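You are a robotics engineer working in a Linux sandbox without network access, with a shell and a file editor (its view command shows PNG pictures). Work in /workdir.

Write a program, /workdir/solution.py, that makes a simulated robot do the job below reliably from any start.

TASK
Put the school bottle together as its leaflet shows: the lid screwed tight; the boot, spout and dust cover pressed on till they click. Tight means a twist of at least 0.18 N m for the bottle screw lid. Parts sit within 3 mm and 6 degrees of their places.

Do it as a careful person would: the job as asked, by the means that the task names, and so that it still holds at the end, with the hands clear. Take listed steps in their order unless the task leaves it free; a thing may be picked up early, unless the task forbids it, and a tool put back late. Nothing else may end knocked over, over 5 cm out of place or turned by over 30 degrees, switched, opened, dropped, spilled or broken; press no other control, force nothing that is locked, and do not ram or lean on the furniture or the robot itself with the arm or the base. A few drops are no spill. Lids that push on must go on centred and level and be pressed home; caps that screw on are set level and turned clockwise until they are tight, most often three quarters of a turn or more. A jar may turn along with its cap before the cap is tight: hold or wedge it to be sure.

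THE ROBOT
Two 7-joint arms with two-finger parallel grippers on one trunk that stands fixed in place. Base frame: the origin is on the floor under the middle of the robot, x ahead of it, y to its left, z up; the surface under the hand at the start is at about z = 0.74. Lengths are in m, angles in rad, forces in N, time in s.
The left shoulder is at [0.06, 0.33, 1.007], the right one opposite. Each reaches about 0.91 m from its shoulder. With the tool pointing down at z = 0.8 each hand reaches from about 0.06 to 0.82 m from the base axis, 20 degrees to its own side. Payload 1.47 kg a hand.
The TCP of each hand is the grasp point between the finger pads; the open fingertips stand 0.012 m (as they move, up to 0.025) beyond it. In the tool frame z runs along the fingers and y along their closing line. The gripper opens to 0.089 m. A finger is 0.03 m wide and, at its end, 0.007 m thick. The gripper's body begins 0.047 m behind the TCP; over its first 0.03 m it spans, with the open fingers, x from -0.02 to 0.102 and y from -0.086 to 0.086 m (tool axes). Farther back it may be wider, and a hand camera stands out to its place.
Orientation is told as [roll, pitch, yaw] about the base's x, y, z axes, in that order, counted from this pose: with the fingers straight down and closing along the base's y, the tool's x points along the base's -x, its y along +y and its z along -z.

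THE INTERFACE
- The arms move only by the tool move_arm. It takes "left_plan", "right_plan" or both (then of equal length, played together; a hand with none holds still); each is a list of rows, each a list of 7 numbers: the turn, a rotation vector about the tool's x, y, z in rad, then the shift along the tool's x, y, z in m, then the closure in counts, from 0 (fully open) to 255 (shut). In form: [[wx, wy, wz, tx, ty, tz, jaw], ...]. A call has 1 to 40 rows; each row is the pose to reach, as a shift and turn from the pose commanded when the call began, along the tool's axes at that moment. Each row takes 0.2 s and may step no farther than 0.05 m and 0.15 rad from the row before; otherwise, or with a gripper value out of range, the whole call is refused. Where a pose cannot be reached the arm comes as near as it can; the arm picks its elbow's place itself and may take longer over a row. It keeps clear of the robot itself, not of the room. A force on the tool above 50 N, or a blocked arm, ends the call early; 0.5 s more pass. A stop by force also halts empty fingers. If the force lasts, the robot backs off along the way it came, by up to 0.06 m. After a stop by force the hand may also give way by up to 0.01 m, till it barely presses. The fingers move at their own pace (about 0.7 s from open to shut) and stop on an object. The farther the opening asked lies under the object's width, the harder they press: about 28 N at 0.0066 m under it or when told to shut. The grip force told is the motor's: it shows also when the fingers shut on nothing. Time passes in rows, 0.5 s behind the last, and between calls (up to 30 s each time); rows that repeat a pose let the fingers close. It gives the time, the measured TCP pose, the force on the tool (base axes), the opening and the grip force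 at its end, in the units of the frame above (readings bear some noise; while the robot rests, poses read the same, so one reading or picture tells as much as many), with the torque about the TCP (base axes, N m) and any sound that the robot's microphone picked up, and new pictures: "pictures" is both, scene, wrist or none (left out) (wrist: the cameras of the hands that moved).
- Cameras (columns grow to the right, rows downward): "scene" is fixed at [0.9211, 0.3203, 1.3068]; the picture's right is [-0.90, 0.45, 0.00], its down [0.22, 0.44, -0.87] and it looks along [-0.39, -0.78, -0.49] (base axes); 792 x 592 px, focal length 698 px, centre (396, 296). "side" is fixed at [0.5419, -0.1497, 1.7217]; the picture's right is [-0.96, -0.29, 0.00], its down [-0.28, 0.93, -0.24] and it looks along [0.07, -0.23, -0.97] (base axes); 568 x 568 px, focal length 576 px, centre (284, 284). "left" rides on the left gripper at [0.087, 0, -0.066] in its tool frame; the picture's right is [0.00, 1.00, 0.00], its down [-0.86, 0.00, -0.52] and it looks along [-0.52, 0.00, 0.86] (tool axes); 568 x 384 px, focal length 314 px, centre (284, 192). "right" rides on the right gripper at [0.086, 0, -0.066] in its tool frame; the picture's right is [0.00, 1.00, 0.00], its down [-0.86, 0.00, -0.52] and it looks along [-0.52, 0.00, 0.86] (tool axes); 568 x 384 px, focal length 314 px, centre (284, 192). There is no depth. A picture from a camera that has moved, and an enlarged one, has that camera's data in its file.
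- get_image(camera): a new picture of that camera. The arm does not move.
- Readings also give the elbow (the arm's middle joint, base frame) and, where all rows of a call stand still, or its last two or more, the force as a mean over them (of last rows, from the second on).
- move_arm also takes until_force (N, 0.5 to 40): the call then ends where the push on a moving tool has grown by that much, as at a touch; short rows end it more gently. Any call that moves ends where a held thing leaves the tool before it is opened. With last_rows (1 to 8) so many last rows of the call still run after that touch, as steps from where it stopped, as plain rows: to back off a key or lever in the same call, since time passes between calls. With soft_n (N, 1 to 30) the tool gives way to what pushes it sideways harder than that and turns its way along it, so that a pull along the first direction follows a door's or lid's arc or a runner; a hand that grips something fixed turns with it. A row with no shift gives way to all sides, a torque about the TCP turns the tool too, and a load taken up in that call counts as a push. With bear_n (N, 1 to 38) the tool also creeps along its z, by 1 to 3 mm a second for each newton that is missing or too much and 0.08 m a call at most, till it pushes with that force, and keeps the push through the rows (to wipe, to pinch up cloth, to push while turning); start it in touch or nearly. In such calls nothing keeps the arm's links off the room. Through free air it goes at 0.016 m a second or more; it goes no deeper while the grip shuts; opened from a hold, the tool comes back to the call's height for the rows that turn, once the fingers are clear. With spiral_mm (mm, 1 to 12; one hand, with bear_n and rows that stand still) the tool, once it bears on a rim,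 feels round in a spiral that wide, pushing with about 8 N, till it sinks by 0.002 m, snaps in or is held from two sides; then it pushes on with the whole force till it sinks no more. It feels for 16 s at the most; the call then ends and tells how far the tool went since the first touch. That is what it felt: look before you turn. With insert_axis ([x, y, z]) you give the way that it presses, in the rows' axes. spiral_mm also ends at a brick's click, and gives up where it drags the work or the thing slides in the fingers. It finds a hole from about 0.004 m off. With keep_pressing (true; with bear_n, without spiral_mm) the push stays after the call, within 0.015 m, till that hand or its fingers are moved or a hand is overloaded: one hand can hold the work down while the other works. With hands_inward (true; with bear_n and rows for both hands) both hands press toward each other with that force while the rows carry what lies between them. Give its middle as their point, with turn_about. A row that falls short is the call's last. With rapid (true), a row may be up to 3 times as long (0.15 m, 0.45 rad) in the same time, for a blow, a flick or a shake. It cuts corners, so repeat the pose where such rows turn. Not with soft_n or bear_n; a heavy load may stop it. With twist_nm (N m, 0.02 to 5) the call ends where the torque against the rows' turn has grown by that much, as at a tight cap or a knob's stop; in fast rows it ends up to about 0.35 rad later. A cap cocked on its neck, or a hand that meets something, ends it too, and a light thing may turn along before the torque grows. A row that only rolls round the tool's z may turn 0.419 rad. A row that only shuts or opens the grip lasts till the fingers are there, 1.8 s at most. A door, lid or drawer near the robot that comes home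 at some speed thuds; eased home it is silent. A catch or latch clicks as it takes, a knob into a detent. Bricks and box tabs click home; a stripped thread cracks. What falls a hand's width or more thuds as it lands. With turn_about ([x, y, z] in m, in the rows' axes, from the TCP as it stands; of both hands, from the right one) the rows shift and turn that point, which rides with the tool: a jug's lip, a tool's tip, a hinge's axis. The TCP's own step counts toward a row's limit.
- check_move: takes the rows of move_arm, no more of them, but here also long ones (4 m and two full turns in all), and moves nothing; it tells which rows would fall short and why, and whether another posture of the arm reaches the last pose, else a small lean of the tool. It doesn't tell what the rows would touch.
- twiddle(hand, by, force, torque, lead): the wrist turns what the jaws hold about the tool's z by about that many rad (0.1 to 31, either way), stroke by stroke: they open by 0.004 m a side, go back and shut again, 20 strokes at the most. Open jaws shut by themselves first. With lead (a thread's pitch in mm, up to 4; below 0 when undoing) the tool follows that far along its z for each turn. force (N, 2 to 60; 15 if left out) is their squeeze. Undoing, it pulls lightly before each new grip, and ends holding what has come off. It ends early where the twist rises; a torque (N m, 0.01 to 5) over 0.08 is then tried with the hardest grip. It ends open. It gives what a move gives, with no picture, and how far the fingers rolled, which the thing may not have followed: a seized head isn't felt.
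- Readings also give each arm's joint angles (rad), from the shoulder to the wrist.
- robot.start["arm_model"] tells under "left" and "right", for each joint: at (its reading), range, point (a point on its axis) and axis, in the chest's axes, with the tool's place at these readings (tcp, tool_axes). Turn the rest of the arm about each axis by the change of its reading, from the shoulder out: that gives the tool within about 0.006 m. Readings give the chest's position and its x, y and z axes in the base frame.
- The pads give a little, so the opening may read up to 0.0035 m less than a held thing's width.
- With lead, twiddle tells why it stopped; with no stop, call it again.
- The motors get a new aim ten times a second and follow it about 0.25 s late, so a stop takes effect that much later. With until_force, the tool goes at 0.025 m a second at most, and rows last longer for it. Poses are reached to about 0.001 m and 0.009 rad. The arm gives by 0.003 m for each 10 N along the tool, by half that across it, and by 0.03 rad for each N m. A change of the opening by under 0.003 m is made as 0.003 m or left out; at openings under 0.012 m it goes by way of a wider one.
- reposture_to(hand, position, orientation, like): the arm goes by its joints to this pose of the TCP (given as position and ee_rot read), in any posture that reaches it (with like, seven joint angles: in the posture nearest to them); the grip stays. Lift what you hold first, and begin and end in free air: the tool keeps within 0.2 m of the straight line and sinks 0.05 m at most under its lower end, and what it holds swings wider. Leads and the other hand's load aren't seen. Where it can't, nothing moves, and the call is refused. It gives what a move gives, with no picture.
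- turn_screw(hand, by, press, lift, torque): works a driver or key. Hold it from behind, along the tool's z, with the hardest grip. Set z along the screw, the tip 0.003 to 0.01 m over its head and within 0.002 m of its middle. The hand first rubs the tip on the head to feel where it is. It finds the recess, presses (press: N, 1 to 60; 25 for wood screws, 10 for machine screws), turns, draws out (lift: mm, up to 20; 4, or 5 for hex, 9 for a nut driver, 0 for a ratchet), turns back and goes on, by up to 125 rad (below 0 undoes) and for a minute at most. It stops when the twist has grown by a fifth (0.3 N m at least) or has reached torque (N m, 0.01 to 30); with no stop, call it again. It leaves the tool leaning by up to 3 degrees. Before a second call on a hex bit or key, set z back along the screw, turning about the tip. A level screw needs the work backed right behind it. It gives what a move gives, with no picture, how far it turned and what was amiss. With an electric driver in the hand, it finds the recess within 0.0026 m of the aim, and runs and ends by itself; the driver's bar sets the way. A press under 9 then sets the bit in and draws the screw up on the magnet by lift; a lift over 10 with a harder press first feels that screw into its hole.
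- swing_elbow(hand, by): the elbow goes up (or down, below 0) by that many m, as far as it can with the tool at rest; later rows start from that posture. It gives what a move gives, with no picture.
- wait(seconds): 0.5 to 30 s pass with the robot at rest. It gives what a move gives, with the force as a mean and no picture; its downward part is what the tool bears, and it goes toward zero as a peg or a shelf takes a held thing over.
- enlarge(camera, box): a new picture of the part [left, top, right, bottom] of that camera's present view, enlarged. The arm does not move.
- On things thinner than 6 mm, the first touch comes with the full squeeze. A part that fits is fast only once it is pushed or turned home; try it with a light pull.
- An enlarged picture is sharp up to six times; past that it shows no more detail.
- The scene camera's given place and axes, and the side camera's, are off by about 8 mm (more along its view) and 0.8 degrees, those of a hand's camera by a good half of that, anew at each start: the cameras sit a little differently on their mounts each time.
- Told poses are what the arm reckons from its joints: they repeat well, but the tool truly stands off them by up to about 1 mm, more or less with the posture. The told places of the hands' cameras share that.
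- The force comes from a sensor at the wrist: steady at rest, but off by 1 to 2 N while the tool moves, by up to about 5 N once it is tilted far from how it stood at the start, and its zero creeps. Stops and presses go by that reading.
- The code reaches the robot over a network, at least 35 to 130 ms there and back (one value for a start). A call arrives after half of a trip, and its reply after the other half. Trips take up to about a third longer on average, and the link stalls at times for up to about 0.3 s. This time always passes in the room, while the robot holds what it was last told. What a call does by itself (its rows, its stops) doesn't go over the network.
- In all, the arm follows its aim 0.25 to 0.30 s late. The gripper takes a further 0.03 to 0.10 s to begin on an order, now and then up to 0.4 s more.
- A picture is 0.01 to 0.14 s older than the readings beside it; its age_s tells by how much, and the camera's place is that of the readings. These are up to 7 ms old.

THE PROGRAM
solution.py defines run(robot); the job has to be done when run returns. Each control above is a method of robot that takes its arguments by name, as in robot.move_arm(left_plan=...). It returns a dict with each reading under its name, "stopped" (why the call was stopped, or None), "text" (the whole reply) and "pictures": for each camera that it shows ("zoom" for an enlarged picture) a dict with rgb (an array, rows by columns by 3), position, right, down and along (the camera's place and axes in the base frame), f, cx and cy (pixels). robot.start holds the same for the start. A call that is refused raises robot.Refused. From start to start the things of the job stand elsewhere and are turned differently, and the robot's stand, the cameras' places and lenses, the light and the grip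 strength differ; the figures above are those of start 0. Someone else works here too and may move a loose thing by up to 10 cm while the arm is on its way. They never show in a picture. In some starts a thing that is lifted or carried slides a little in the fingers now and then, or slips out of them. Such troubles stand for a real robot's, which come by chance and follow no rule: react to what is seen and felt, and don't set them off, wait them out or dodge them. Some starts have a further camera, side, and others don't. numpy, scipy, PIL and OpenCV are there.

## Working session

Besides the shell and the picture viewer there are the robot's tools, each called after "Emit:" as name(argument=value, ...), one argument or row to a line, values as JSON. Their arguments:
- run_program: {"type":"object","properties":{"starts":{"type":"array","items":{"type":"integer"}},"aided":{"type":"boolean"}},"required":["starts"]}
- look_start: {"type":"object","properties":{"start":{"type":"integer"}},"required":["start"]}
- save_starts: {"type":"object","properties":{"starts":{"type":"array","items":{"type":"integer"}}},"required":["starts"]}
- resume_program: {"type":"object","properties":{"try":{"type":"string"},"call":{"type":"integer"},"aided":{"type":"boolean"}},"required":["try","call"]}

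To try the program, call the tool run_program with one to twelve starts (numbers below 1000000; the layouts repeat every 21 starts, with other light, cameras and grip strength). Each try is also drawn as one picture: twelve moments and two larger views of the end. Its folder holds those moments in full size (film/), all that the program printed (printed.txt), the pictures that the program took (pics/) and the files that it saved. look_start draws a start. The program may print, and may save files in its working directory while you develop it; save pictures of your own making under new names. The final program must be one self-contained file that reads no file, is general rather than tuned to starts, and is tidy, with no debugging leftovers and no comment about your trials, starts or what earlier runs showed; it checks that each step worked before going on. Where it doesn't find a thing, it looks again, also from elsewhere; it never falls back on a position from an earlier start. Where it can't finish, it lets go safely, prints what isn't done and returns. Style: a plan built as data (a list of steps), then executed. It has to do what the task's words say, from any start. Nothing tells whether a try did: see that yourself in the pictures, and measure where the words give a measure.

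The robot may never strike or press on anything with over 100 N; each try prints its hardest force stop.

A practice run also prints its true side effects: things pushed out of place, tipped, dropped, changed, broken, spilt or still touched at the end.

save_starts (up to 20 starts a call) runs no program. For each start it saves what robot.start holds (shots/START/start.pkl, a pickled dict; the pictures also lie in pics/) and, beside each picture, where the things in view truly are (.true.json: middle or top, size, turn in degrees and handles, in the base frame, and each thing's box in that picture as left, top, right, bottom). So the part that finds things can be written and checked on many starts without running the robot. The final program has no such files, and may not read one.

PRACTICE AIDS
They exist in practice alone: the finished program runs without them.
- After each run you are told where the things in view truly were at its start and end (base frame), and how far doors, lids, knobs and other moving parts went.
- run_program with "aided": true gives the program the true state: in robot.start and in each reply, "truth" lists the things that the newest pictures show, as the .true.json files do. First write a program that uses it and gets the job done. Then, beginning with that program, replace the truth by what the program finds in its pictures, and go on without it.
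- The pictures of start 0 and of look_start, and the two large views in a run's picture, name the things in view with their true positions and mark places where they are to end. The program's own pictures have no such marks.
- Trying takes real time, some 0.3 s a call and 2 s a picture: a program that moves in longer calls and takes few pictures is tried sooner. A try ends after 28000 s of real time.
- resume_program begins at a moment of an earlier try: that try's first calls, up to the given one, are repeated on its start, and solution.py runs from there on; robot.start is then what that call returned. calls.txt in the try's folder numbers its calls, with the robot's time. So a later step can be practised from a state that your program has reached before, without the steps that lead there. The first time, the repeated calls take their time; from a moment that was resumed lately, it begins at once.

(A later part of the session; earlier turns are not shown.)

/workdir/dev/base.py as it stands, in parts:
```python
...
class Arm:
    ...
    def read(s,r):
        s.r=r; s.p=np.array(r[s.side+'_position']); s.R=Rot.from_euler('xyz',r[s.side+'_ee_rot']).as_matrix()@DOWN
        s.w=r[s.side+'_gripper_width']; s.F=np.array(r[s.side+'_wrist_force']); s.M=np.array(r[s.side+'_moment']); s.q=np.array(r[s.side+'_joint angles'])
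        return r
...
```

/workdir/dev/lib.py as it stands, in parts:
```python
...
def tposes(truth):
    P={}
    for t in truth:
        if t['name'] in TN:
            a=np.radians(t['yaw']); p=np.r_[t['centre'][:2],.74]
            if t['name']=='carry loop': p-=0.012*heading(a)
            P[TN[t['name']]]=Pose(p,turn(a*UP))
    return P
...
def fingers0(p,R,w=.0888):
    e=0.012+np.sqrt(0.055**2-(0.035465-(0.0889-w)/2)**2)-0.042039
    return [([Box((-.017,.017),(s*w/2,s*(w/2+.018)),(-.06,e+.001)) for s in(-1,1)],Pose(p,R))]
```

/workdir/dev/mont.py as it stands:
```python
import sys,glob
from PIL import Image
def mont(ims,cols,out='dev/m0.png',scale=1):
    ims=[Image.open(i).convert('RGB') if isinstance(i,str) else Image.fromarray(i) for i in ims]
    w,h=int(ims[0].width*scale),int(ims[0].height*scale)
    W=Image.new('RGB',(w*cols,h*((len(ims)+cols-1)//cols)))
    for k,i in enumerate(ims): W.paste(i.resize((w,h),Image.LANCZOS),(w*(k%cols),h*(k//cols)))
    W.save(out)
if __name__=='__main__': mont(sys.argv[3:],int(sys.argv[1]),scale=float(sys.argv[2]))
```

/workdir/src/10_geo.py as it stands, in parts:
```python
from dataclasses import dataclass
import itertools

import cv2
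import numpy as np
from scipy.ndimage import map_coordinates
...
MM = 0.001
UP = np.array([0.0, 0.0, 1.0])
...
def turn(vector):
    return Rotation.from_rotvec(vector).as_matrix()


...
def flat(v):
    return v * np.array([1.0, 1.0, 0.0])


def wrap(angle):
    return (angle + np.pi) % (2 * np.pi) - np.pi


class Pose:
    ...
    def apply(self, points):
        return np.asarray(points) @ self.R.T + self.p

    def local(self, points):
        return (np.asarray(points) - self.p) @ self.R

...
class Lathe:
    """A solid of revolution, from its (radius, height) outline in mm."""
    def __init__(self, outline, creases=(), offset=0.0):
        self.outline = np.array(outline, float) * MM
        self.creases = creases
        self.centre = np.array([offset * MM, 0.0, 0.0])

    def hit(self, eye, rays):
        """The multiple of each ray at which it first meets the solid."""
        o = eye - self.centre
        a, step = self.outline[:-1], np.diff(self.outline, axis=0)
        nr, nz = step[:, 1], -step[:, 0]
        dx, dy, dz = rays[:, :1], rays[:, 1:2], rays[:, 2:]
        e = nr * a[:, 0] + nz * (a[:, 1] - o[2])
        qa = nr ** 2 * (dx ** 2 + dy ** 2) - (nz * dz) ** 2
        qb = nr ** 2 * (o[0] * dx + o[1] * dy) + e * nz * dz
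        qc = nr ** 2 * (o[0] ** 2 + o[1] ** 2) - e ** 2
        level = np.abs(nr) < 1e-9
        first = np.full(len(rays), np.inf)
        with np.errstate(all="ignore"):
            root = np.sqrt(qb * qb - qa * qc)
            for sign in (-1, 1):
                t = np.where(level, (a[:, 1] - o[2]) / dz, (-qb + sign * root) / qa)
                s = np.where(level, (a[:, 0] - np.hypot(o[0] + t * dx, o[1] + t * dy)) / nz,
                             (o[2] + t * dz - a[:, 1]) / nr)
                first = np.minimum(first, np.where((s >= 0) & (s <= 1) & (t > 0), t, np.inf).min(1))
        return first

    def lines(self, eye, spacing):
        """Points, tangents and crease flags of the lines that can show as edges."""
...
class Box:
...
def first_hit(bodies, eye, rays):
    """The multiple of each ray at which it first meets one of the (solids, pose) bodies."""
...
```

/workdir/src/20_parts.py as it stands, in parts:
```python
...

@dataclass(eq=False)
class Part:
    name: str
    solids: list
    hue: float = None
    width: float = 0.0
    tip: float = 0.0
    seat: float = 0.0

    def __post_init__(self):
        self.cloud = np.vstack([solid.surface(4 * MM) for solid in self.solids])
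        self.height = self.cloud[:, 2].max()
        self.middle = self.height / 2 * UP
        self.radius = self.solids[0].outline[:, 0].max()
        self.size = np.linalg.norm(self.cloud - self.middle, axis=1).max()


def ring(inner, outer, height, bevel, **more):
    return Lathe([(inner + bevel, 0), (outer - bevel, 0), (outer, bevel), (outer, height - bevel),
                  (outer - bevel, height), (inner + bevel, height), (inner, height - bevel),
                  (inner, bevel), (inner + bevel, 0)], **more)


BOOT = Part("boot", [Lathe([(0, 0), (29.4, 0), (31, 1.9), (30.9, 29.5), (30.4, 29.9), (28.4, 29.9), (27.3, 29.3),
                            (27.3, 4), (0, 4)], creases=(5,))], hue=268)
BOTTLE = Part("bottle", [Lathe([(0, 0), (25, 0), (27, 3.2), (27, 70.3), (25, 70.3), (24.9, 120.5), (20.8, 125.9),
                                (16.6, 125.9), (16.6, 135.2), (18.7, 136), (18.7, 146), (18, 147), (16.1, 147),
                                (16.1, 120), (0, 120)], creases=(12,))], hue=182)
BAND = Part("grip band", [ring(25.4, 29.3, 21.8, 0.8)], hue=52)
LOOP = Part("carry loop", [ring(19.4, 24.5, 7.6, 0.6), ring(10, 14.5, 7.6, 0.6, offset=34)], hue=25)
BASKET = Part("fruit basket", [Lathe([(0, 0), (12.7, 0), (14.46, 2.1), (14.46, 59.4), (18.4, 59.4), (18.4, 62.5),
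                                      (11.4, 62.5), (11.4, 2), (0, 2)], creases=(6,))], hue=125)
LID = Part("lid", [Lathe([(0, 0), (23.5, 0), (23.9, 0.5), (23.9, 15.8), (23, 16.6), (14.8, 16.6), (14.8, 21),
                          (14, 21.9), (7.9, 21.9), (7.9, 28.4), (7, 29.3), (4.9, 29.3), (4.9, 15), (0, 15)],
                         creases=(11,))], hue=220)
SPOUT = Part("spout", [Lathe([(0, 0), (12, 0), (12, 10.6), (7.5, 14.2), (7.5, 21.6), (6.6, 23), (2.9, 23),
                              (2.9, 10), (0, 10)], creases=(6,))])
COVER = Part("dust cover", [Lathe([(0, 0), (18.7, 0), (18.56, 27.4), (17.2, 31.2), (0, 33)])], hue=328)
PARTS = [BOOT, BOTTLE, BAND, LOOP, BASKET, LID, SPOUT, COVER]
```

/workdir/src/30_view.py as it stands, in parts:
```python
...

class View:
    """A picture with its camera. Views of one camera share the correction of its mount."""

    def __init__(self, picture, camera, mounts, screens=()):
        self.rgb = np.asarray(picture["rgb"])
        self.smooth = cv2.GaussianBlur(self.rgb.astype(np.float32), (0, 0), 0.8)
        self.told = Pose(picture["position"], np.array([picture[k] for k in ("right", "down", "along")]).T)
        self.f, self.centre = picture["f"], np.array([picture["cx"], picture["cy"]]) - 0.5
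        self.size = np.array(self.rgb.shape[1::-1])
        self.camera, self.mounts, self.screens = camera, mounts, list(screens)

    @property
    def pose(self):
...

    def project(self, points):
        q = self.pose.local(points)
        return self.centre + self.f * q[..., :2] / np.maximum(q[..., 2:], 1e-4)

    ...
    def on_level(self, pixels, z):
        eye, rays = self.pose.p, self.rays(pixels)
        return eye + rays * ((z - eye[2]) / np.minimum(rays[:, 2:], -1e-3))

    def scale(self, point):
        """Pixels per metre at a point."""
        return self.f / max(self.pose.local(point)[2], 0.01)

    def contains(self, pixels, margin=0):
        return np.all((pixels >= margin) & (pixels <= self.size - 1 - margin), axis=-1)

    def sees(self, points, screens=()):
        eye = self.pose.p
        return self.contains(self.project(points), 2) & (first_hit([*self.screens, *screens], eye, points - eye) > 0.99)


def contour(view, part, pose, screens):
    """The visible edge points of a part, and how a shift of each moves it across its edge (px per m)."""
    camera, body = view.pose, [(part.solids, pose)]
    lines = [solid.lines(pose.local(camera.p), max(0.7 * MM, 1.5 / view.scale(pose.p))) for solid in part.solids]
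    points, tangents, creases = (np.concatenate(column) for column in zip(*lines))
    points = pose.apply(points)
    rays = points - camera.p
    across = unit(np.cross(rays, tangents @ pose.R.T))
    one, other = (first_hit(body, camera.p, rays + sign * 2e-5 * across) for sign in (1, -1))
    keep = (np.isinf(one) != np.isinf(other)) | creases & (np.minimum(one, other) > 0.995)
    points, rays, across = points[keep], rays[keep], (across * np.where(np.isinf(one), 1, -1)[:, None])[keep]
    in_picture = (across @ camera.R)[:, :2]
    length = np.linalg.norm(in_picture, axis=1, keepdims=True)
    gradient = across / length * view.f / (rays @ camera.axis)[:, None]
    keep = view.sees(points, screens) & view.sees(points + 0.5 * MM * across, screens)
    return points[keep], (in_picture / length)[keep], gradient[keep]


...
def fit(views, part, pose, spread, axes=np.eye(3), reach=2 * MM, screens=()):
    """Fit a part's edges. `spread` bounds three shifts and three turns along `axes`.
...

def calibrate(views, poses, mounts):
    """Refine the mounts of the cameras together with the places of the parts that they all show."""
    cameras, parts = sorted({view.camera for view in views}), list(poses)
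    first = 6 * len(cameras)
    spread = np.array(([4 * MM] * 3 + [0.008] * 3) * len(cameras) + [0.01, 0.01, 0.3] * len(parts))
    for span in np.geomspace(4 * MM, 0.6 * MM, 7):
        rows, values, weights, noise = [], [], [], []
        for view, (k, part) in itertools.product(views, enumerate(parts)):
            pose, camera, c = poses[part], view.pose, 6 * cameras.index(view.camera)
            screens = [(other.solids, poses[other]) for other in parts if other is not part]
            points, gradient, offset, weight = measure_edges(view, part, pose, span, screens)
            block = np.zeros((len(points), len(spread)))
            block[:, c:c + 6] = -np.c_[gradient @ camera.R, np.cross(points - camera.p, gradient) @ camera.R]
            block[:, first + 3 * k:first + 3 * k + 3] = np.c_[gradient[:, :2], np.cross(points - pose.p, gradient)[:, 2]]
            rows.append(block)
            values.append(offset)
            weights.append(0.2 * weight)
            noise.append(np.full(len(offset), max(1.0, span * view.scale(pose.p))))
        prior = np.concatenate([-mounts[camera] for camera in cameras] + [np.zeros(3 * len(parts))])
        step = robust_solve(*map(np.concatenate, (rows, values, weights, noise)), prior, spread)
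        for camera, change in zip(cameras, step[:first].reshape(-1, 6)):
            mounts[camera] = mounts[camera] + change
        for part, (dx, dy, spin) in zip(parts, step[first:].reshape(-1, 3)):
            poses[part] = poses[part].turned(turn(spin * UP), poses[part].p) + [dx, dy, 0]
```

View /workdir/dev/m1.png

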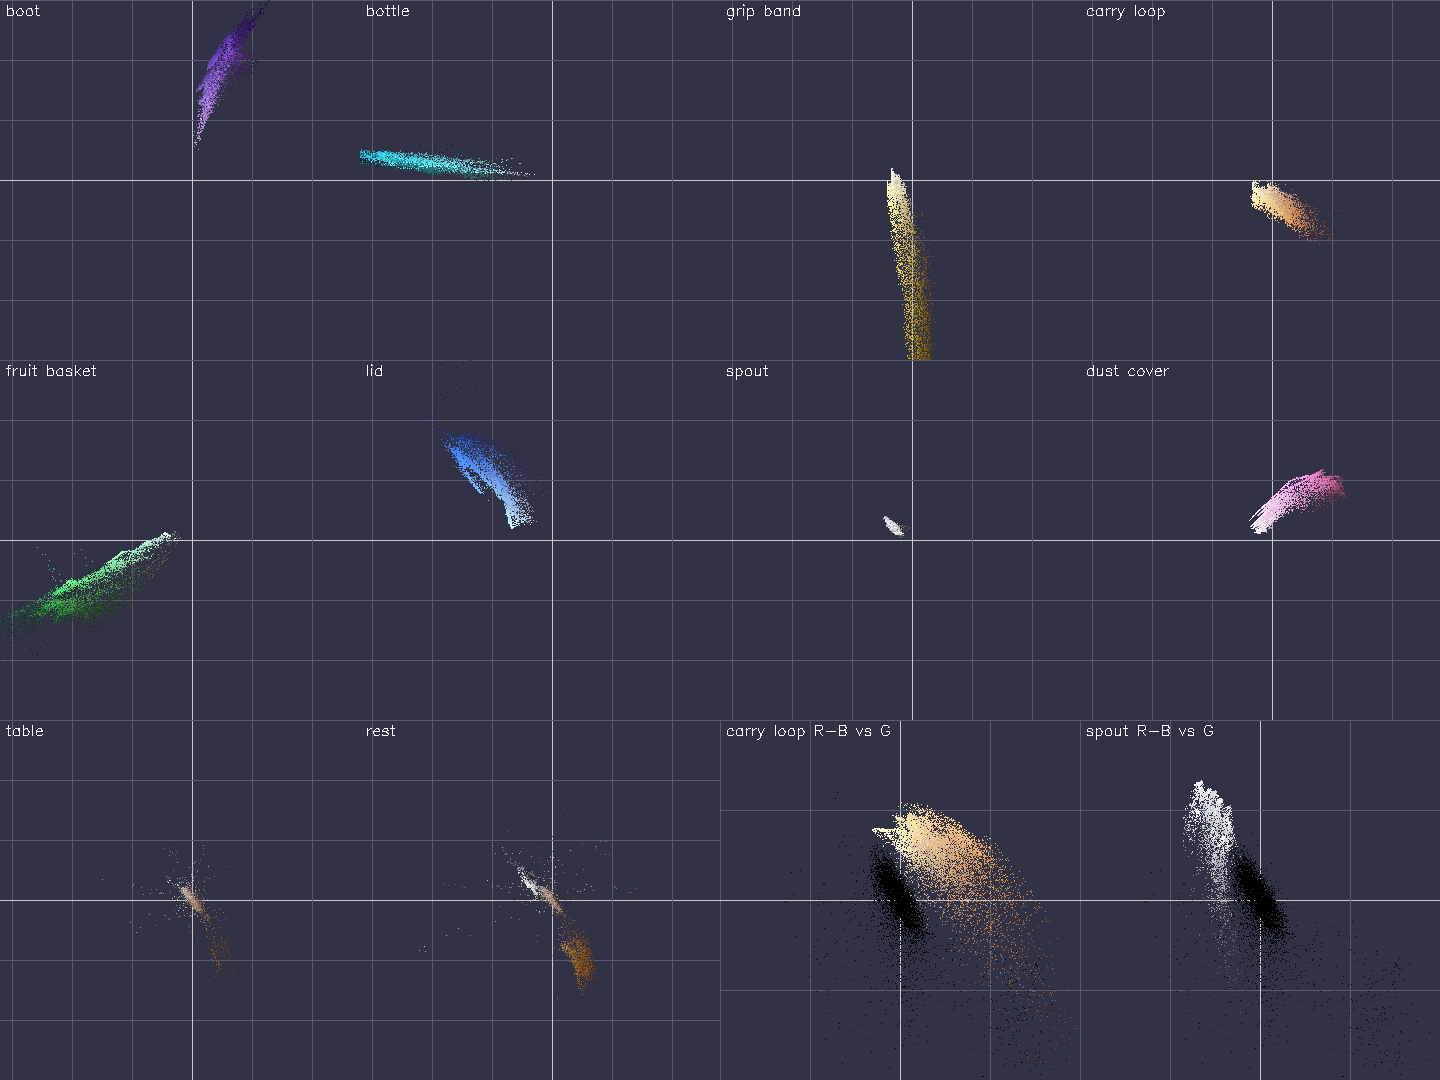

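```bash
cd /workdir; python - <<'E'
s=open('src/10_geo.py').read()
s=s.replace('''        self.centre = np.array([offset * MM, 0.0, 0.0])

    def hit(self, eye, rays):
        """The multiple of each ray at which it first meets the solid."""
        o = eye - self.centre
''','''        self.centre = np.array([offset * MM, 0.0, 0.0])
        radius, height = self.outline.max(0)
        self.bounds = Box((-radius - MM, radius + MM), (-radius - MM, radius + MM), (-MM, height + MM))

    def hit(self, eye, rays):
        """The multiple of each ray at which it first meets the solid."""
        o = eye - self.centre
        result = self.bounds.hit(o, rays)
        near = np.isfinite(result)
        if not near.any():
            return result
        rays = rays[near]
''').replace('''np.inf).min(1))
        return first
''','''np.inf).min(1))
        result[near] = first
        return result
''').replace("from dataclasses import dataclass\nimport itertools\n","import itertools\nfrom dataclasses import dataclass\nfrom functools import cached_property\n")
s=s.replace('''def wrap(angle):''','''def ramp(x, low, high):
    return np.clip((x - low) / (high - low), 0, 1)


def wrap(angle):''')
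open('src/10_geo.py','w').write(s)
s=open('src/20_parts.py').read()
s=s.replace('''        self.size = np.linalg.norm(self.cloud - self.middle, axis=1).max()
''','''        self.size = np.linalg.norm(self.cloud - self.middle, axis=1).max()

    def resting(self, lean, spin, place):
        """The pose that touches the level of `place` with its middle over it."""
        R = turn(spin * UP) @ turn([0, lean, 0])
        return Pose(place - flat(R @ self.middle) - (self.cloud @ R[2]).min() * UP, R)

    @cached_property
    def leans(self):
        """The leans at which the part can rest on a table, upright first."""
        if len(self.solids) > 1:
            return [0.0]
        leans = np.radians(np.arange(181))
        lift = np.array([self.resting(lean, 0, np.zeros(3)).apply(self.middle)[2] for lean in leans])
        return [leans[k] for k in range(181) if lift[k] <= lift[max(0, k - 12):k + 13].min()]
''').replace("hue=268","hue=272").replace("hue=52","hue=56").replace("hue=25)","hue=33)").replace("hue=125","hue=132").replace("hue=220","hue=216").replace("hue=328","hue=322")
open('src/20_parts.py','w').write(s)
s=open('src/30_view.py').read()
s=s.replace('''        self.camera, self.mounts, self.screens = camera, mounts, list(screens)
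''','''        self.camera, self.mounts, self.screens = camera, mounts, list(screens)
        self.colours = {}
''').replace('''

def contour(''','''
    @cached_property
    def tones(self):
        """Hue (degrees), saturation and brightness, all from the logarithms of the colours."""
        r, g, b = np.log(self.smooth + 8).transpose(2, 0, 1)
        x, y = r - (g + b) / 2, (g - b) * 0.866
        return np.degrees(np.arctan2(y, x)), np.hypot(x, y), g

    @cached_property
    def wood(self):
        hue, saturation, _ = self.tones
        return (hue > -5) & (hue < 55) & (saturation > 0.08) & (self.smooth.max(2) > 45)

    @cached_property
    def table(self):
        return self.wood & (self.tones[1] < 0.48)

    @cached_property
    def against_table(self):
        """How much brighter, and how much warmer, each pixel is than the table around it."""
        logs = np.log(self.smooth + 8)
        usual = np.median(logs[self.table] if self.table.any() else logs.reshape(-1, 3), axis=0)
        small = cv2.resize(np.where(self.table[..., None], logs, usual), None, fx=0.25, fy=0.25)
        ground = cv2.medianBlur((small * 45).astype(np.uint8), 21).astype(np.float32) / 45
        r, g, b = (logs - cv2.resize(ground, tuple(self.size))).transpose(2, 0, 1)
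        return g, r - b

    def colour(self, part):
        """How much each pixel has the colour of the part, from 0 to 1."""
        if part not in self.colours:
            hue, saturation, _ = self.tones
            bright, warm = self.against_table
            if part.hue is None:
                like = ramp(0.15 * bright - warm, 0.1, 0.2) * ramp(saturation, 0.22, 0.14) * ramp(bright, -0.9, -0.6)
            else:
                like = ramp(np.abs(np.degrees(wrap(np.radians(hue - part.hue)))), 26, 14) * ramp(saturation, 0.06, 0.16)
                if 0 < part.hue < 90:
                    like *= ramp(bright + 1.1 * warm, 0.18, 0.36)
            self.colours[part] = like.astype(np.float32)
        return self.colours[part]


def match(view, part, pose, reach, screens=()):
    """Slide the part's silhouette over its colour: best shift in px, score and the share in sight."""
    eye, middle = view.pose.p, pose.apply(part.middle)
    corners = view.project(pose.apply(part.cloud))
    low, high = corners.min(0), corners.max(0)
    if np.any(high < 0) or np.any(low > view.size) or np.any(high - low > 3 * view.size):
        return np.zeros(2), 0.0, 0.0
    cell = max(1.0, np.sqrt(np.prod(high - low)) / 36)
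    slack = 1 + int(reach * view.scale(middle) / cell)
    grid = np.stack(np.meshgrid(*(np.arange(a - (slack + 4) * cell, b + (slack + 5) * cell, cell)
                                  for a, b in zip(low, high))), -1)
    core = grid[slack:-slack, slack:-slack]
    inside = np.isfinite(first_hit([(part.solids, pose)], eye, view.rays(core.reshape(-1, 2))))
    inside = inside.reshape(core.shape[:2]).astype(np.float32)
    around = cv2.dilate(inside, cv2.getStructuringElement(cv2.MORPH_ELLIPSE, (7, 7))) - inside
    depth = first_hit([*view.screens, *screens], eye, view.rays(grid.reshape(-1, 2))).reshape(grid.shape[:2])
    clear = (view.contains(grid) & (depth > view.pose.local(middle)[2])).astype(np.float32)
    xy = grid.astype(np.float32)
    like = cv2.remap(view.colour(part), xy, None, cv2.INTER_LINEAR)
    pale = cv2.remap(ramp(view.against_table[0], 0.15, 0.3).astype(np.float32), xy, None, cv2.INTER_LINEAR)
    like = np.maximum(like, 0.0 if part.hue is None else 0.5 * pale * (like[slack:-slack, slack:-slack] > 0.5).any())

    def mean(image, mask):
        return cv2.matchTemplate(image, mask, cv2.TM_CCORR) / max(mask.sum(), 1)

    share = mean(clear, inside)
    score = (mean(like * clear, inside) / np.maximum(share, 0.4)
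             - mean(like * clear, around) / np.maximum(mean(clear, around), 0.4))
    row, column = np.unravel_index(score.argmax(), score.shape)
    return (np.array([column, row]) - slack) * cell, score[row, column], share[row, column]


def slide_to_match(view, part, pose, reach, screens=()):
    """Shift a pose on the level until its silhouette covers the part's colour."""
    score = 0.0
    for span in (reach, reach / 3):
        middle = pose.apply(part.middle)
        shift, score, _ = match(view, part, pose, span, screens)
        pose = pose + (view.on_level(view.project(middle) + shift, middle[2])[0] - middle)
    return pose, score


def blobs(view, part, level):
    """The places on the table of patches that have the part's colour and about its size."""
    mask = cv2.morphologyEx((view.colour(part) > 0.5).astype(np.uint8), cv2.MORPH_CLOSE, np.ones((3, 3)))
    _, _, stats, centres = cv2.connectedComponentsWithStats(mask)
    found = []
    for (_, _, width, height, area), centre in zip(stats[1:], centres[1:]):
        if area >= 12:
            place = view.on_level(centre, level + part.middle[2])[0]
            size = part.size * view.scale(place)
            if area > 0.12 * size ** 2 and max(width, height) < 3.6 * size and np.linalg.norm(place[:2]) < 1.2:
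                found.append((area / size ** 2, flat(place) + level * UP))
    return [place for _, place in sorted(found, key=lambda item: -item[0])[:5]]


def find(views, part, level, leans, screens=()):
    """The resting pose of a part that most of the views bear out, and its score."""
    best, tried = (None, 0.0), []
    for view in views:
        for place in blobs(view, part, level):
            if any(np.linalg.norm(place - other) < 8 * MM for other in tried):
                continue
            tried.append(place)
            for lean in leans:
                spins = 18 if len(part.solids) > 1 or 0.1 < lean < 3 else 1
                pose, score = max((slide_to_match(view, part, part.resting(lean, spin, place), part.size, screens)
                                   for spin in np.arange(spins) * 2 * np.pi / spins), key=lambda item: item[1])
                if score > 0.3:
                    scores, shares = np.array([match(other, part, pose, 8 * MM, screens)[1:] for other in views]).T
                    weights = ramp(shares, 0.3, 0.8)
                    best = max(best, (pose, scores @ weights / (weights.sum() + 0.4)), key=lambda item: item[1])
    return best


def contour(''',1)
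open('src/30_view.py','w').write(s)
E
cat > dev/t4.py <<'E'
from lib import *
print([np.degrees(p.leans) for p in PARTS])
ims=[]
for f in sorted(glob.glob(sys.argv[1]+'*/survey.pkl')):
    D=pickle.load(open(f,'rb')); M={'right':np.zeros(6)}
    V=[View(v['pic'],'right',M,fingers0(v['p'],v['R'])) for v in D['views']]
    T=tposes(D['truth']); t=time.time(); out=[]
    for part in PARTS:
        pose,sc=find(V,part,.74,[0.])
        out.append('%.2f/%4.1f'%(sc,np.linalg.norm(pose.p-T[part].p)*1e3 if pose else -1))
    print(f[9:16],'%.1fs'%(time.time()-t),*out)
    if 'start2/' in f: ims=[np.dstack([(V[0].colour(p)*255).astype(np.uint8)]*3) for p in PARTS]+[np.dstack([(m*255).astype(np.uint8)]*3) for m in (V[0].wood,V[0].table,V[3].table,V[2].table)]
if ims: mont(ims,4,scale=.6)
E
python dev/t4.py runs/012
```

```text
[array([  0.,  90., 180.]), array([  0.,  92., 180.]), array([  0.,  90., 180.]), array([0.]), array([  0.,  86., 180.]), array([  0., 142., 180.]), array([  0., 112., 180.]), array([  0.,  90., 180.])]
start0/ 2.7s 0.45/ 3.0 0.62/ 2.5 0.39/ 6.0 0.25/723.8 0.36/ 0.9 0.10/373.3 0.42/689.3 0.00/-1.0
start1/ 3.5s 0.80/ 2.8 0.79/ 5.7 0.73/ 3.5 0.64/ 0.4 0.68/ 2.9 0.82/ 0.9 0.58/ 2.2 0.51/ 4.3
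start2/ 4.0s 0.79/ 8.8 0.81/ 7.3 0.66/ 8.1 0.55/12.9 0.67/ 6.0 0.81/ 5.8 0.67/ 2.6 0.47/ 9.4
start3/ 3.6s 0.80/ 2.7 0.71/ 5.2 0.76/ 3.3 0.59/ 4.0 0.69/ 3.4 0.83/ 5.0 0.69/ 3.7 0.52/ 4.6
start5/ 4.1s 0.78/ 2.1 0.77/ 3.1 0.71/ 2.7 0.49/ 2.5 0.68/ 1.1 0.76/ 1.5 0.68/ 4.9 0.44/ 1.8
start6/ 4.1s 0.67/ 7.5 0.72/ 7.8 0.68/ 6.1 0.68/ 4.7 0.65/ 6.8 0.75/ 4.7 0.52/ 8.2 0.51/455.6
```

View /workdir/dev/m0.png

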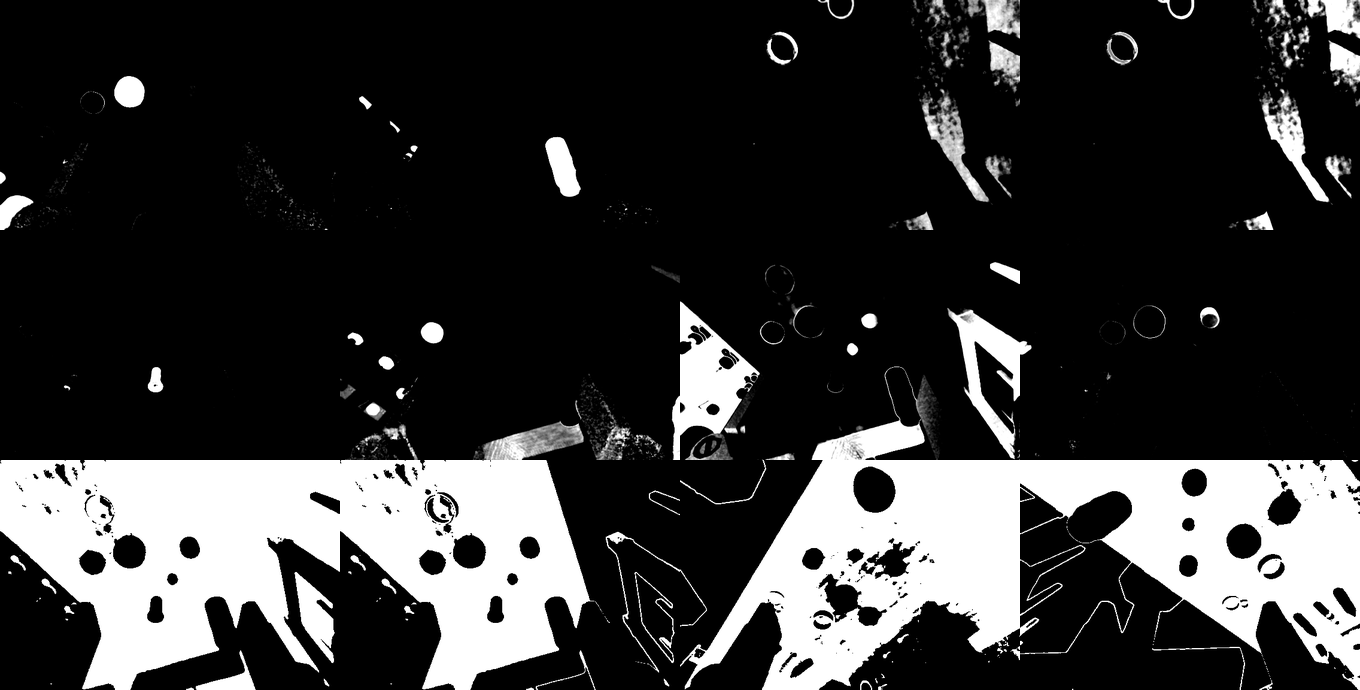

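```bash
cd /workdir; python - <<'E'
s=open('src/20_parts.py').read()
a=s.index('@dataclass'); b=s.index('    def __post_init__')
s=s[:a]+'''@dataclass(eq=False)
class Part:
    """A part of the bottle. Its frame has z along its axis and the origin in the middle of its foot."""
    name: str
    solids: list
    hue: float      # degrees; None for white
    width: float    # where the fingers take it
    tip: float      # height of the fingertips over its foot
    base: "Part"    # what it goes on
    entry: float    # height of its foot over the base's foot where it could first touch
    seat: float     # the same once it is home

'''+s[b:]
a=s.index('        lift = np.array'); b=s.index('def ring')
s=s[:a]+'''        lift = np.array([self.resting(lean, 0, np.zeros(3)).apply(self.cloud.mean(0))[2] for lean in leans])
        return [leans[k] for k in range(181) if lift[k] <= lift[max(0, k - 5):k + 6].min()]


'''+s[b:]
s=s[:s.index('BOOT = ')]+'''BOOT = Part("boot",
            [Lathe([(0, 0), (29.4, 0), (31, 1.9), (30.9, 29.5), (30.4, 29.9), (28.4, 29.9), (27.3, 29.3),
                    (27.3, 4), (0, 4)], creases=(5,))],
            hue=272, width=0.062, tip=0.005, base=None, entry=0.0, seat=0.0)
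BOTTLE = Part("bottle",
              [Lathe([(0, 0), (25, 0), (27, 3.2), (27, 70.3), (25, 70.3), (24.9, 120.5), (20.8, 125.9),
                      (16.6, 125.9), (16.6, 135.2), (18.7, 136), (18.7, 146), (18, 147), (16.1, 147),
                      (16.1, 120), (0, 120)], creases=(12,))],
              hue=184, width=0.0374, tip=0.128, base=BOOT, entry=0.030, seat=0.004)
BAND = Part("grip band", [ring(25.4, 29.3, 21.8, 0.8)],
            hue=56, width=0.0586, tip=0.012, base=BOTTLE, entry=0.147, seat=0.0703)
LOOP = Part("carry loop", [ring(19.4, 24.5, 7.6, 0.6), ring(10, 14.5, 7.6, 0.6, offset=34)],
            hue=33, width=0.049, tip=0.002, base=BOTTLE, entry=0.147, seat=0.1259)
BASKET = Part("fruit basket",
              [Lathe([(0, 0), (12.7, 0), (14.46, 2.1), (14.46, 59.4), (18.4, 59.4), (18.4, 62.5), (11.4, 62.5),
                      (11.4, 2), (0, 2)], creases=(6,))],
              hue=132, width=0.0368, tip=0.057, base=BOTTLE, entry=0.147, seat=0.0876)
LID = Part("lid",
           [Lathe([(0, 0), (23.5, 0), (23.9, 0.5), (23.9, 15.8), (23, 16.6), (14.8, 16.6), (14.8, 21), (14, 21.9),
                   (7.9, 21.9), (7.9, 28.4), (7, 29.3), (4.9, 29.3), (4.9, 15), (0, 15)], creases=(11,))],
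           hue=216, width=0.0478, tip=0.004, base=BOTTLE, entry=0.150, seat=0.136)
SPOUT = Part("spout",
             [Lathe([(0, 0), (12, 0), (12, 10.6), (7.5, 14.2), (7.5, 21.6), (6.6, 23), (2.9, 23), (2.9, 10),
                     (0, 10)], creases=(6,))],
             hue=None, width=0.024, tip=0.003, base=LID, entry=0.0293, seat=0.022)
COVER = Part("dust cover", [Lathe([(0, 0), (18.7, 0), (18.56, 27.4), (17.2, 31.2), (0, 33)])],
             hue=322, width=0.0374, tip=0.012, base=LID, entry=0.045, seat=0.017)
PARTS = [BOOT, BOTTLE, BAND, LOOP, BASKET, LID, COVER, SPOUT]


'''
open('src/20_parts.py','w').write(s)

s=open('src/30_view.py').read()
a=s.index('class View'); b=s.index('    def project')
s=s[:a]+'''def chroma(logs):
    r, g, b = np.moveaxis(logs, -1, 0)
    return r - (g + b) / 2 + 0.866j * (g - b)


class Camera:
    """What is learnt about a camera: how it sits on its mount, and its colour cast."""
    WOOD = 0.21 + 0.10j

    def __init__(self, name):
        self.name, self.mount, self.cast = name, np.zeros(6), 0j

    def balance(self, views):
        """Take the cast from the table, which fills most of the views."""
        colours = np.concatenate([chroma(np.log(view.smooth[::4, ::4] + 8)).ravel() for view in views])
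        usual = self.WOOD
        for radius in (0.2, 0.15, 0.12):
            near = colours[np.abs(colours - usual) < radius]
            usual = near.mean() if len(near) else usual
        self.cast = usual - self.WOOD


class View:
    """A picture with its camera's place, and the bodies that ride in front of the camera."""

    def __init__(self, picture, camera, screens=()):
        self.rgb = np.asarray(picture["rgb"])
        self.smooth = cv2.GaussianBlur(self.rgb.astype(np.float32), (0, 0), 0.8)
        self.told = Pose(picture["position"], np.array([picture[k] for k in ("right", "down", "along")]).T)
        self.f, self.centre = picture["f"], np.array([picture["cx"], picture["cy"]]) - 0.5
        self.size = np.array(self.rgb.shape[1::-1])
        self.camera, self.screens, self.colours = camera, list(screens), {}

    @property
    def pose(self):
        return self.told * Pose(self.camera.mount[:3], turn(self.camera.mount[3:]))

'''+s[b:]
a=s.index('        r, g, b = np.log(self.smooth + 8)'); b=s.index('    @cached_property\n    def against_table')
s=s[:a]+'''        colour = chroma(np.log(self.smooth + 8)) - self.camera.cast
        return np.angle(colour, deg=True), np.abs(colour)

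    @cached_property
    def wood(self):
        hue, saturation = self.tones
        return (hue > -10) & (hue < 55) & (saturation > 0.06) & (self.smooth.max(2) > 45)

    @cached_property
    def table(self):
        return self.wood & (self.tones[1] < 0.48)

'''+s[b:]
s=s.replace("Hue (degrees), saturation and brightness, all from the logarithms of the colours.","The hue (degrees) and saturation of each pixel.").replace("hue, saturation, _ = self.tones","hue, saturation = self.tones")
s=s.replace('''    pale = cv2.remap(ramp(view.against_table[0], 0.15, 0.3).astype(np.float32), xy, None, cv2.INTER_LINEAR)
    like = np.maximum(like, 0.0 if part.hue is None else 0.5 * pale * (like[slack:-slack, slack:-slack] > 0.5).any())
''','''    glare = np.maximum(like, 0.8 * cv2.remap(view.glare, xy, None, cv2.INTER_LINEAR))
''').replace('''    score = (mean(like * clear, inside) / np.maximum(share, 0.4)
             - mean(like * clear, around) / np.maximum(mean(clear, around), 0.4))
''','''    filled = np.minimum(mean(glare * clear, inside), 5 * mean(like * clear, inside)) / np.maximum(share, 0.4)
    score = filled - mean(glare * clear, around) / np.maximum(mean(clear, around), 0.4)
''').replace('''    def colour(self, part):''','''    @cached_property
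    def glare(self):
        """How much each pixel looks like a face that the light has bleached."""
        return (ramp(self.against_table[0], 0.15, 0.3) * ramp(self.tones[1], 0.4, 0.25)).astype(np.float32)

    def colour(self, part):''')
a=s.index('def find('); b=s.index('def contour(')
s=s[:a]+'''def candidates(views, part, level, leans, screens=()):
    """Resting poses of a part with how well the views bear out each one's colour, best first."""
    found, tried = [], []
    for view in views:
        for place in blobs(view, part, level):
            if any(np.linalg.norm(place - other) < 8 * MM for other in tried):
                continue
            tried.append(place)
            for lean in leans:
                spins = 18 if len(part.solids) > 1 or 0.1 < lean < 3 else 1
                pose, score = max((slide_to_match(view, part, part.resting(lean, spin, place), part.size, screens)
                                   for spin in np.arange(spins) * 2 * np.pi / spins), key=lambda item: item[1])
                if score > 0.3:
                    scores, shares = np.array([match(other, part, pose, 8 * MM, screens)[1:] for other in views]).T
                    weights = ramp(shares, 0.3, 0.8)
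                    found.append((pose, scores @ weights / (weights.sum() + 0.4)))
    return sorted(found, key=lambda item: -item[1])


def find(views, part, level, leans, screens=()):
    """The resting pose that suits the part's colour and edges best, and a score from 0 to 1."""
    best = None, 0.0
    for pose, score in candidates(views, part, level, leans, screens)[:5]:
        pose, support = fit(views, part, pose, ON_TABLE, reach=4 * MM, screens=screens)
        best = max(best, (pose, np.sqrt(max(score, 0) * support)), key=lambda item: item[1])
    return best


'''+s[b:]
s=s.replace('''    keep = (np.isinf(one) != np.isinf(other)) | creases & (np.minimum(one, other) > 0.995)
    points, rays, across = points[keep], rays[keep], (across * np.where(np.isinf(one), 1, -1)[:, None])[keep]
''','''    near, far = np.minimum(one, other), np.maximum(one, other)
    keep = (near > 0.995) & (near < 1.03) & (creases | (far > 1.03))
    points, rays, across = points[keep], rays[keep], (across * np.where(one > other, 1, -1)[:, None])[keep]
    backed = creases[keep] | (far[keep] >= first_hit(screens, camera.p, rays))
''').replace("    keep = view.sees(points, screens) & view","    keep = backed & view.sees(points, screens) & view")
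s=s.replace("def calibrate(views, poses, mounts):","def calibrate(views, poses):").replace("sorted({view.camera for view in views})","list(dict.fromkeys(view.camera for view in views))").replace("[-mounts[camera] for","[-camera.mount for").replace("mounts[camera] = mounts[camera] + change","camera.mount = camera.mount + change")
s=s.replace('''def chroma(''','''# How far a fit may shift (m) and turn (rad) a part.
ON_TABLE = (0.01, 0.01, 1e-5, 1e-4, 1e-4, 0.3)
ON_BOTTLE = (0.005, 0.005, 0.005, 0.1, 0.1, 0.3)
IN_HAND = (0.005, 0.001, 0.005, 0.02, 0.2, 0.2)


def chroma(''',1)
open('src/30_view.py','w').write(s)
E
cat > dev/t4.py <<'E'
from lib import *
print([np.degrees(p.leans) for p in PARTS])
ims=[]
for f in sorted(glob.glob(sys.argv[1]+'*/survey.pkl')):
    D=pickle.load(open(f,'rb')); C=Camera('right')
    V=[View(v['pic'],C,fingers0(v['p'],v['R'])) for v in D['views']]; C.balance(V)
    T=tposes(D['truth']); t=time.time(); out=[]; P={}
    for part in PARTS:
        c=candidates(V,part,.74,[0.])
        if c and c[0][1]>.55: P[part]=c[0][0]
    if P: calibrate(V,P); calibrate(V,P)
    n=len(P); P={}
    for part in PARTS:
        sc=[(o.solids,q) for o,q in P.items()]
        pose,s=find(V,part,.74,[0.],sc); P[part]=pose or T[part]
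        s2=max([0]+[np.sqrt(max(0,x)*fit(V,part,q,ON_TABLE,reach=4*MM,screens=sc)[1]) for q,x in candidates(V,part,.74,part.leans,sc)[:8] if np.linalg.norm(q.p-T[part].p)>.02 or q.lean>.1]) if len(sys.argv)>2 else 0
        out.append('%.2f/%.2f/%3.1f'%(s,s2,np.linalg.norm(pose.p-T[part].p)*1e3 if pose else -1))
    print(f[9:16],'%.0fs'%(time.time()-t),n,np.round(C.cast,2),*out)
E
python dev/t4.py runs/012 all
```

```text
[array([  0.,  90., 180.]), array([  0.,  92., 180.]), array([  0.,  90., 180.]), array([0.]), array([  0.,  86., 180.]), array([  0.,  90., 142., 180.]), array([  0.,  90., 180.]), array([  0.,  90., 112., 180.])]
start0/ 40s 1 (-0.21-0.1j) 0.00/0.00/-1.0 0.55/0.33/5.8 0.39/0.38/3.8 0.29/0.29/765.1 0.23/0.18/3.7 0.16/0.21/511.9 0.34/0.37/376.0 0.24/0.28/277.7
start1/ 45s 8 (-0.04-0.02j) 0.69/0.73/0.9 0.78/0.46/1.5 0.80/0.80/3.0 0.68/0.23/2.3 0.79/0.46/1.4 0.81/0.55/2.1 0.78/0.58/2.0 0.71/0.55/1.6
start2/ 44s 7 (-0.03-0.04j) 0.73/0.76/1.9 0.80/0.31/1.8 0.78/0.78/2.4 0.63/0.34/2.9 0.83/0.45/1.6 0.83/0.52/2.3 0.81/0.63/2.2 0.75/0.53/2.5
start3/ 46s 8 (-0.03-0.02j) 0.76/0.75/0.8 0.77/0.27/0.6 0.84/0.83/0.8 0.63/0.23/0.8 0.82/0.49/0.1 0.85/0.50/0.4 0.83/0.66/1.1 0.77/0.53/0.7
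start5/ 53s 7 (-0-0.02j) 0.74/0.75/1.8 0.81/0.43/1.7 0.83/0.83/0.6 0.58/0.24/1.0 0.80/0.42/1.5 0.78/0.50/0.9 0.80/0.62/0.7 0.73/0.59/1.3
start6/ 50s 8 (-0.04-0.04j) 0.70/0.74/0.6 0.82/0.44/0.4 0.84/0.84/1.2 0.69/0.29/1.3 0.80/0.47/0.4 0.81/0.49/0.1 0.80/0.64/0.9 0.73/0.59/0.3
```

```bash
cd /workdir; grep -A1 -E "^(bear|touch|open)" runs/009_start4/printed.txt | head -14 | cut -c1-330; echo; grep -E "^(bear|touch|drinking|dust|   bottom)" runs/008_start4/printed.txt | tail -28 | cut -c1-175
```

```text
touch          t 36.1 [ 0.6377 -0.3862  0.8967] [ 0.    -0.002  0.609] w 0.0375 27.6 F [-0.4  0.2  0.6] M [ 0.   -0.08  0.  ] stopped in row 12 (right hand): the force on the tool changed by as much as was asked; the []
   bottom at 0.7446
bear 10        t 38.4 [ 0.6388 -0.3859  0.8966] [ 0.    -0.003  0.61 ] w 0.0375 27.7 F [-2.7  0.5  9.9] M [0.07 0.14 0.  ]  []
   bottom at 0.7445
bear 16        t 40.6 [ 0.6389 -0.3863  0.8964] [-0.003 -0.011  0.609] w 0.0375 28.5 F [-2.4  0.9 16.1] M [0.15 0.13 0.  ]  []
   bottom at 0.7443
bear 22        t 42.9 [ 0.6401 -0.3866  0.8959] [-0.007 -0.014  0.611] w 0.0375 28.0 F [-2.2  0.9 21.9] M [0.14 0.11 0.01]  []
   bottom at 0.7438
bear 28        t 45.1 [ 0.6382 -0.3864  0.8945] [-0.009 -0.018  0.611] w 0.0375 27.9 F [-5.1  0.2 27.8] M [0.19 0.13 0.03]  ['heard: snap']
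   bottom at 0.7424
open           t 47.0 [ 0.6384 -0.3867  0.8946] [-0.007 -0.014  0.609] w 0.0497 0.0 F [-0.2  0.   0.3] M [-0.01 -0.03  0.  ]  []
       bottle boot [0.638, -0.387, 0.755] -123.0 0 [0.74, 0.77]
--
touch          t 73.9 [ 0.6379 -0.3871  0.848 ] [ 0.002 -0.007  0.602] w 0.0581 27.8 F [-0.6  0.1  0.8] M [ 0.   -0.07 -0.01] stopped in row 29 (right hand): the force on the tool changed by as much as was asked; the []

touch          t 26.1 [ 0.6385 -0.3864  0.8981] [0.004 0.    0.618] w 0.0375 27.9 F [-0.3  0.1  0.4] M [ 0.02 -0.09  0.  ] stopped in row 12 (right hand): the force on the too
   bottom at 0.7460
bear 10        t 28.4 [ 0.639  -0.3862  0.898 ] [ 0.002 -0.002  0.618] w 0.0375 28.1 F [-1.7  0.   8.9] M [0.07 0.1  0.  ]  []
   bottom at 0.7459
bear 16        t 30.6 [ 0.639  -0.3864  0.8978] [-0.002 -0.009  0.618] w 0.0375 28.0 F [-1.7  0.8 14.6] M [0.12 0.07 0.  ]  []
   bottom at 0.7457
bear 22        t 32.9 [ 0.6394 -0.3864  0.8974] [-0.009 -0.016  0.618] w 0.0375 28.6 F [-1.5  0.7 20.7] M [0.12 0.   0.  ]  []
   bottom at 0.7453
bear 28        t 35.1 [ 0.6384 -0.3864  0.8943] [-0.009 -0.016  0.62 ] w 0.0375 27.5 F [-4.3  1.1 28. ] M [0.15 0.19 0.01]  ['heard: snap']
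   bottom at 0.7422
touch          t 60.9 [ 0.639  -0.387   0.8955] [-0.004 -0.002  0.607] w 0.0581 27.6 F [-0.5  0.   0.1] M [ 0.01 -0.06  0.  ] stopped in row 14 (right hand): the force on the 
   bottom at 0.8625
touch          t 83.8 [ 0.6388 -0.387   0.8948] [0.002 0.004 0.608] w 0.0489 27.6 F [-0.2  0.1  0.6] M [ 0.   -0.05  0.  ] stopped in row 10 (right hand): the force on the too
   bottom at 0.8701
touch          t 108.7 [ 0.6393 -0.3872  0.9151] [0.002 0.003 0.616] w 0.0 21.9 F [-0.4  0.1  0.9] M [ 0.05 -0.04  0.  ] stopped in row 23 (right hand): the force on the tool 
   bottom at 0.8340
touch          t 138.5 [ 0.6431 -0.3886  0.9363] [ 0.007 -0.021 -0.785] w 0.0157 27.7 F [-0.4 -0.6  0.7] M [ 0.   -0.05  0.  ] stopped in row 3 (right hand): the force on the 
   bottom at 0.9094
```

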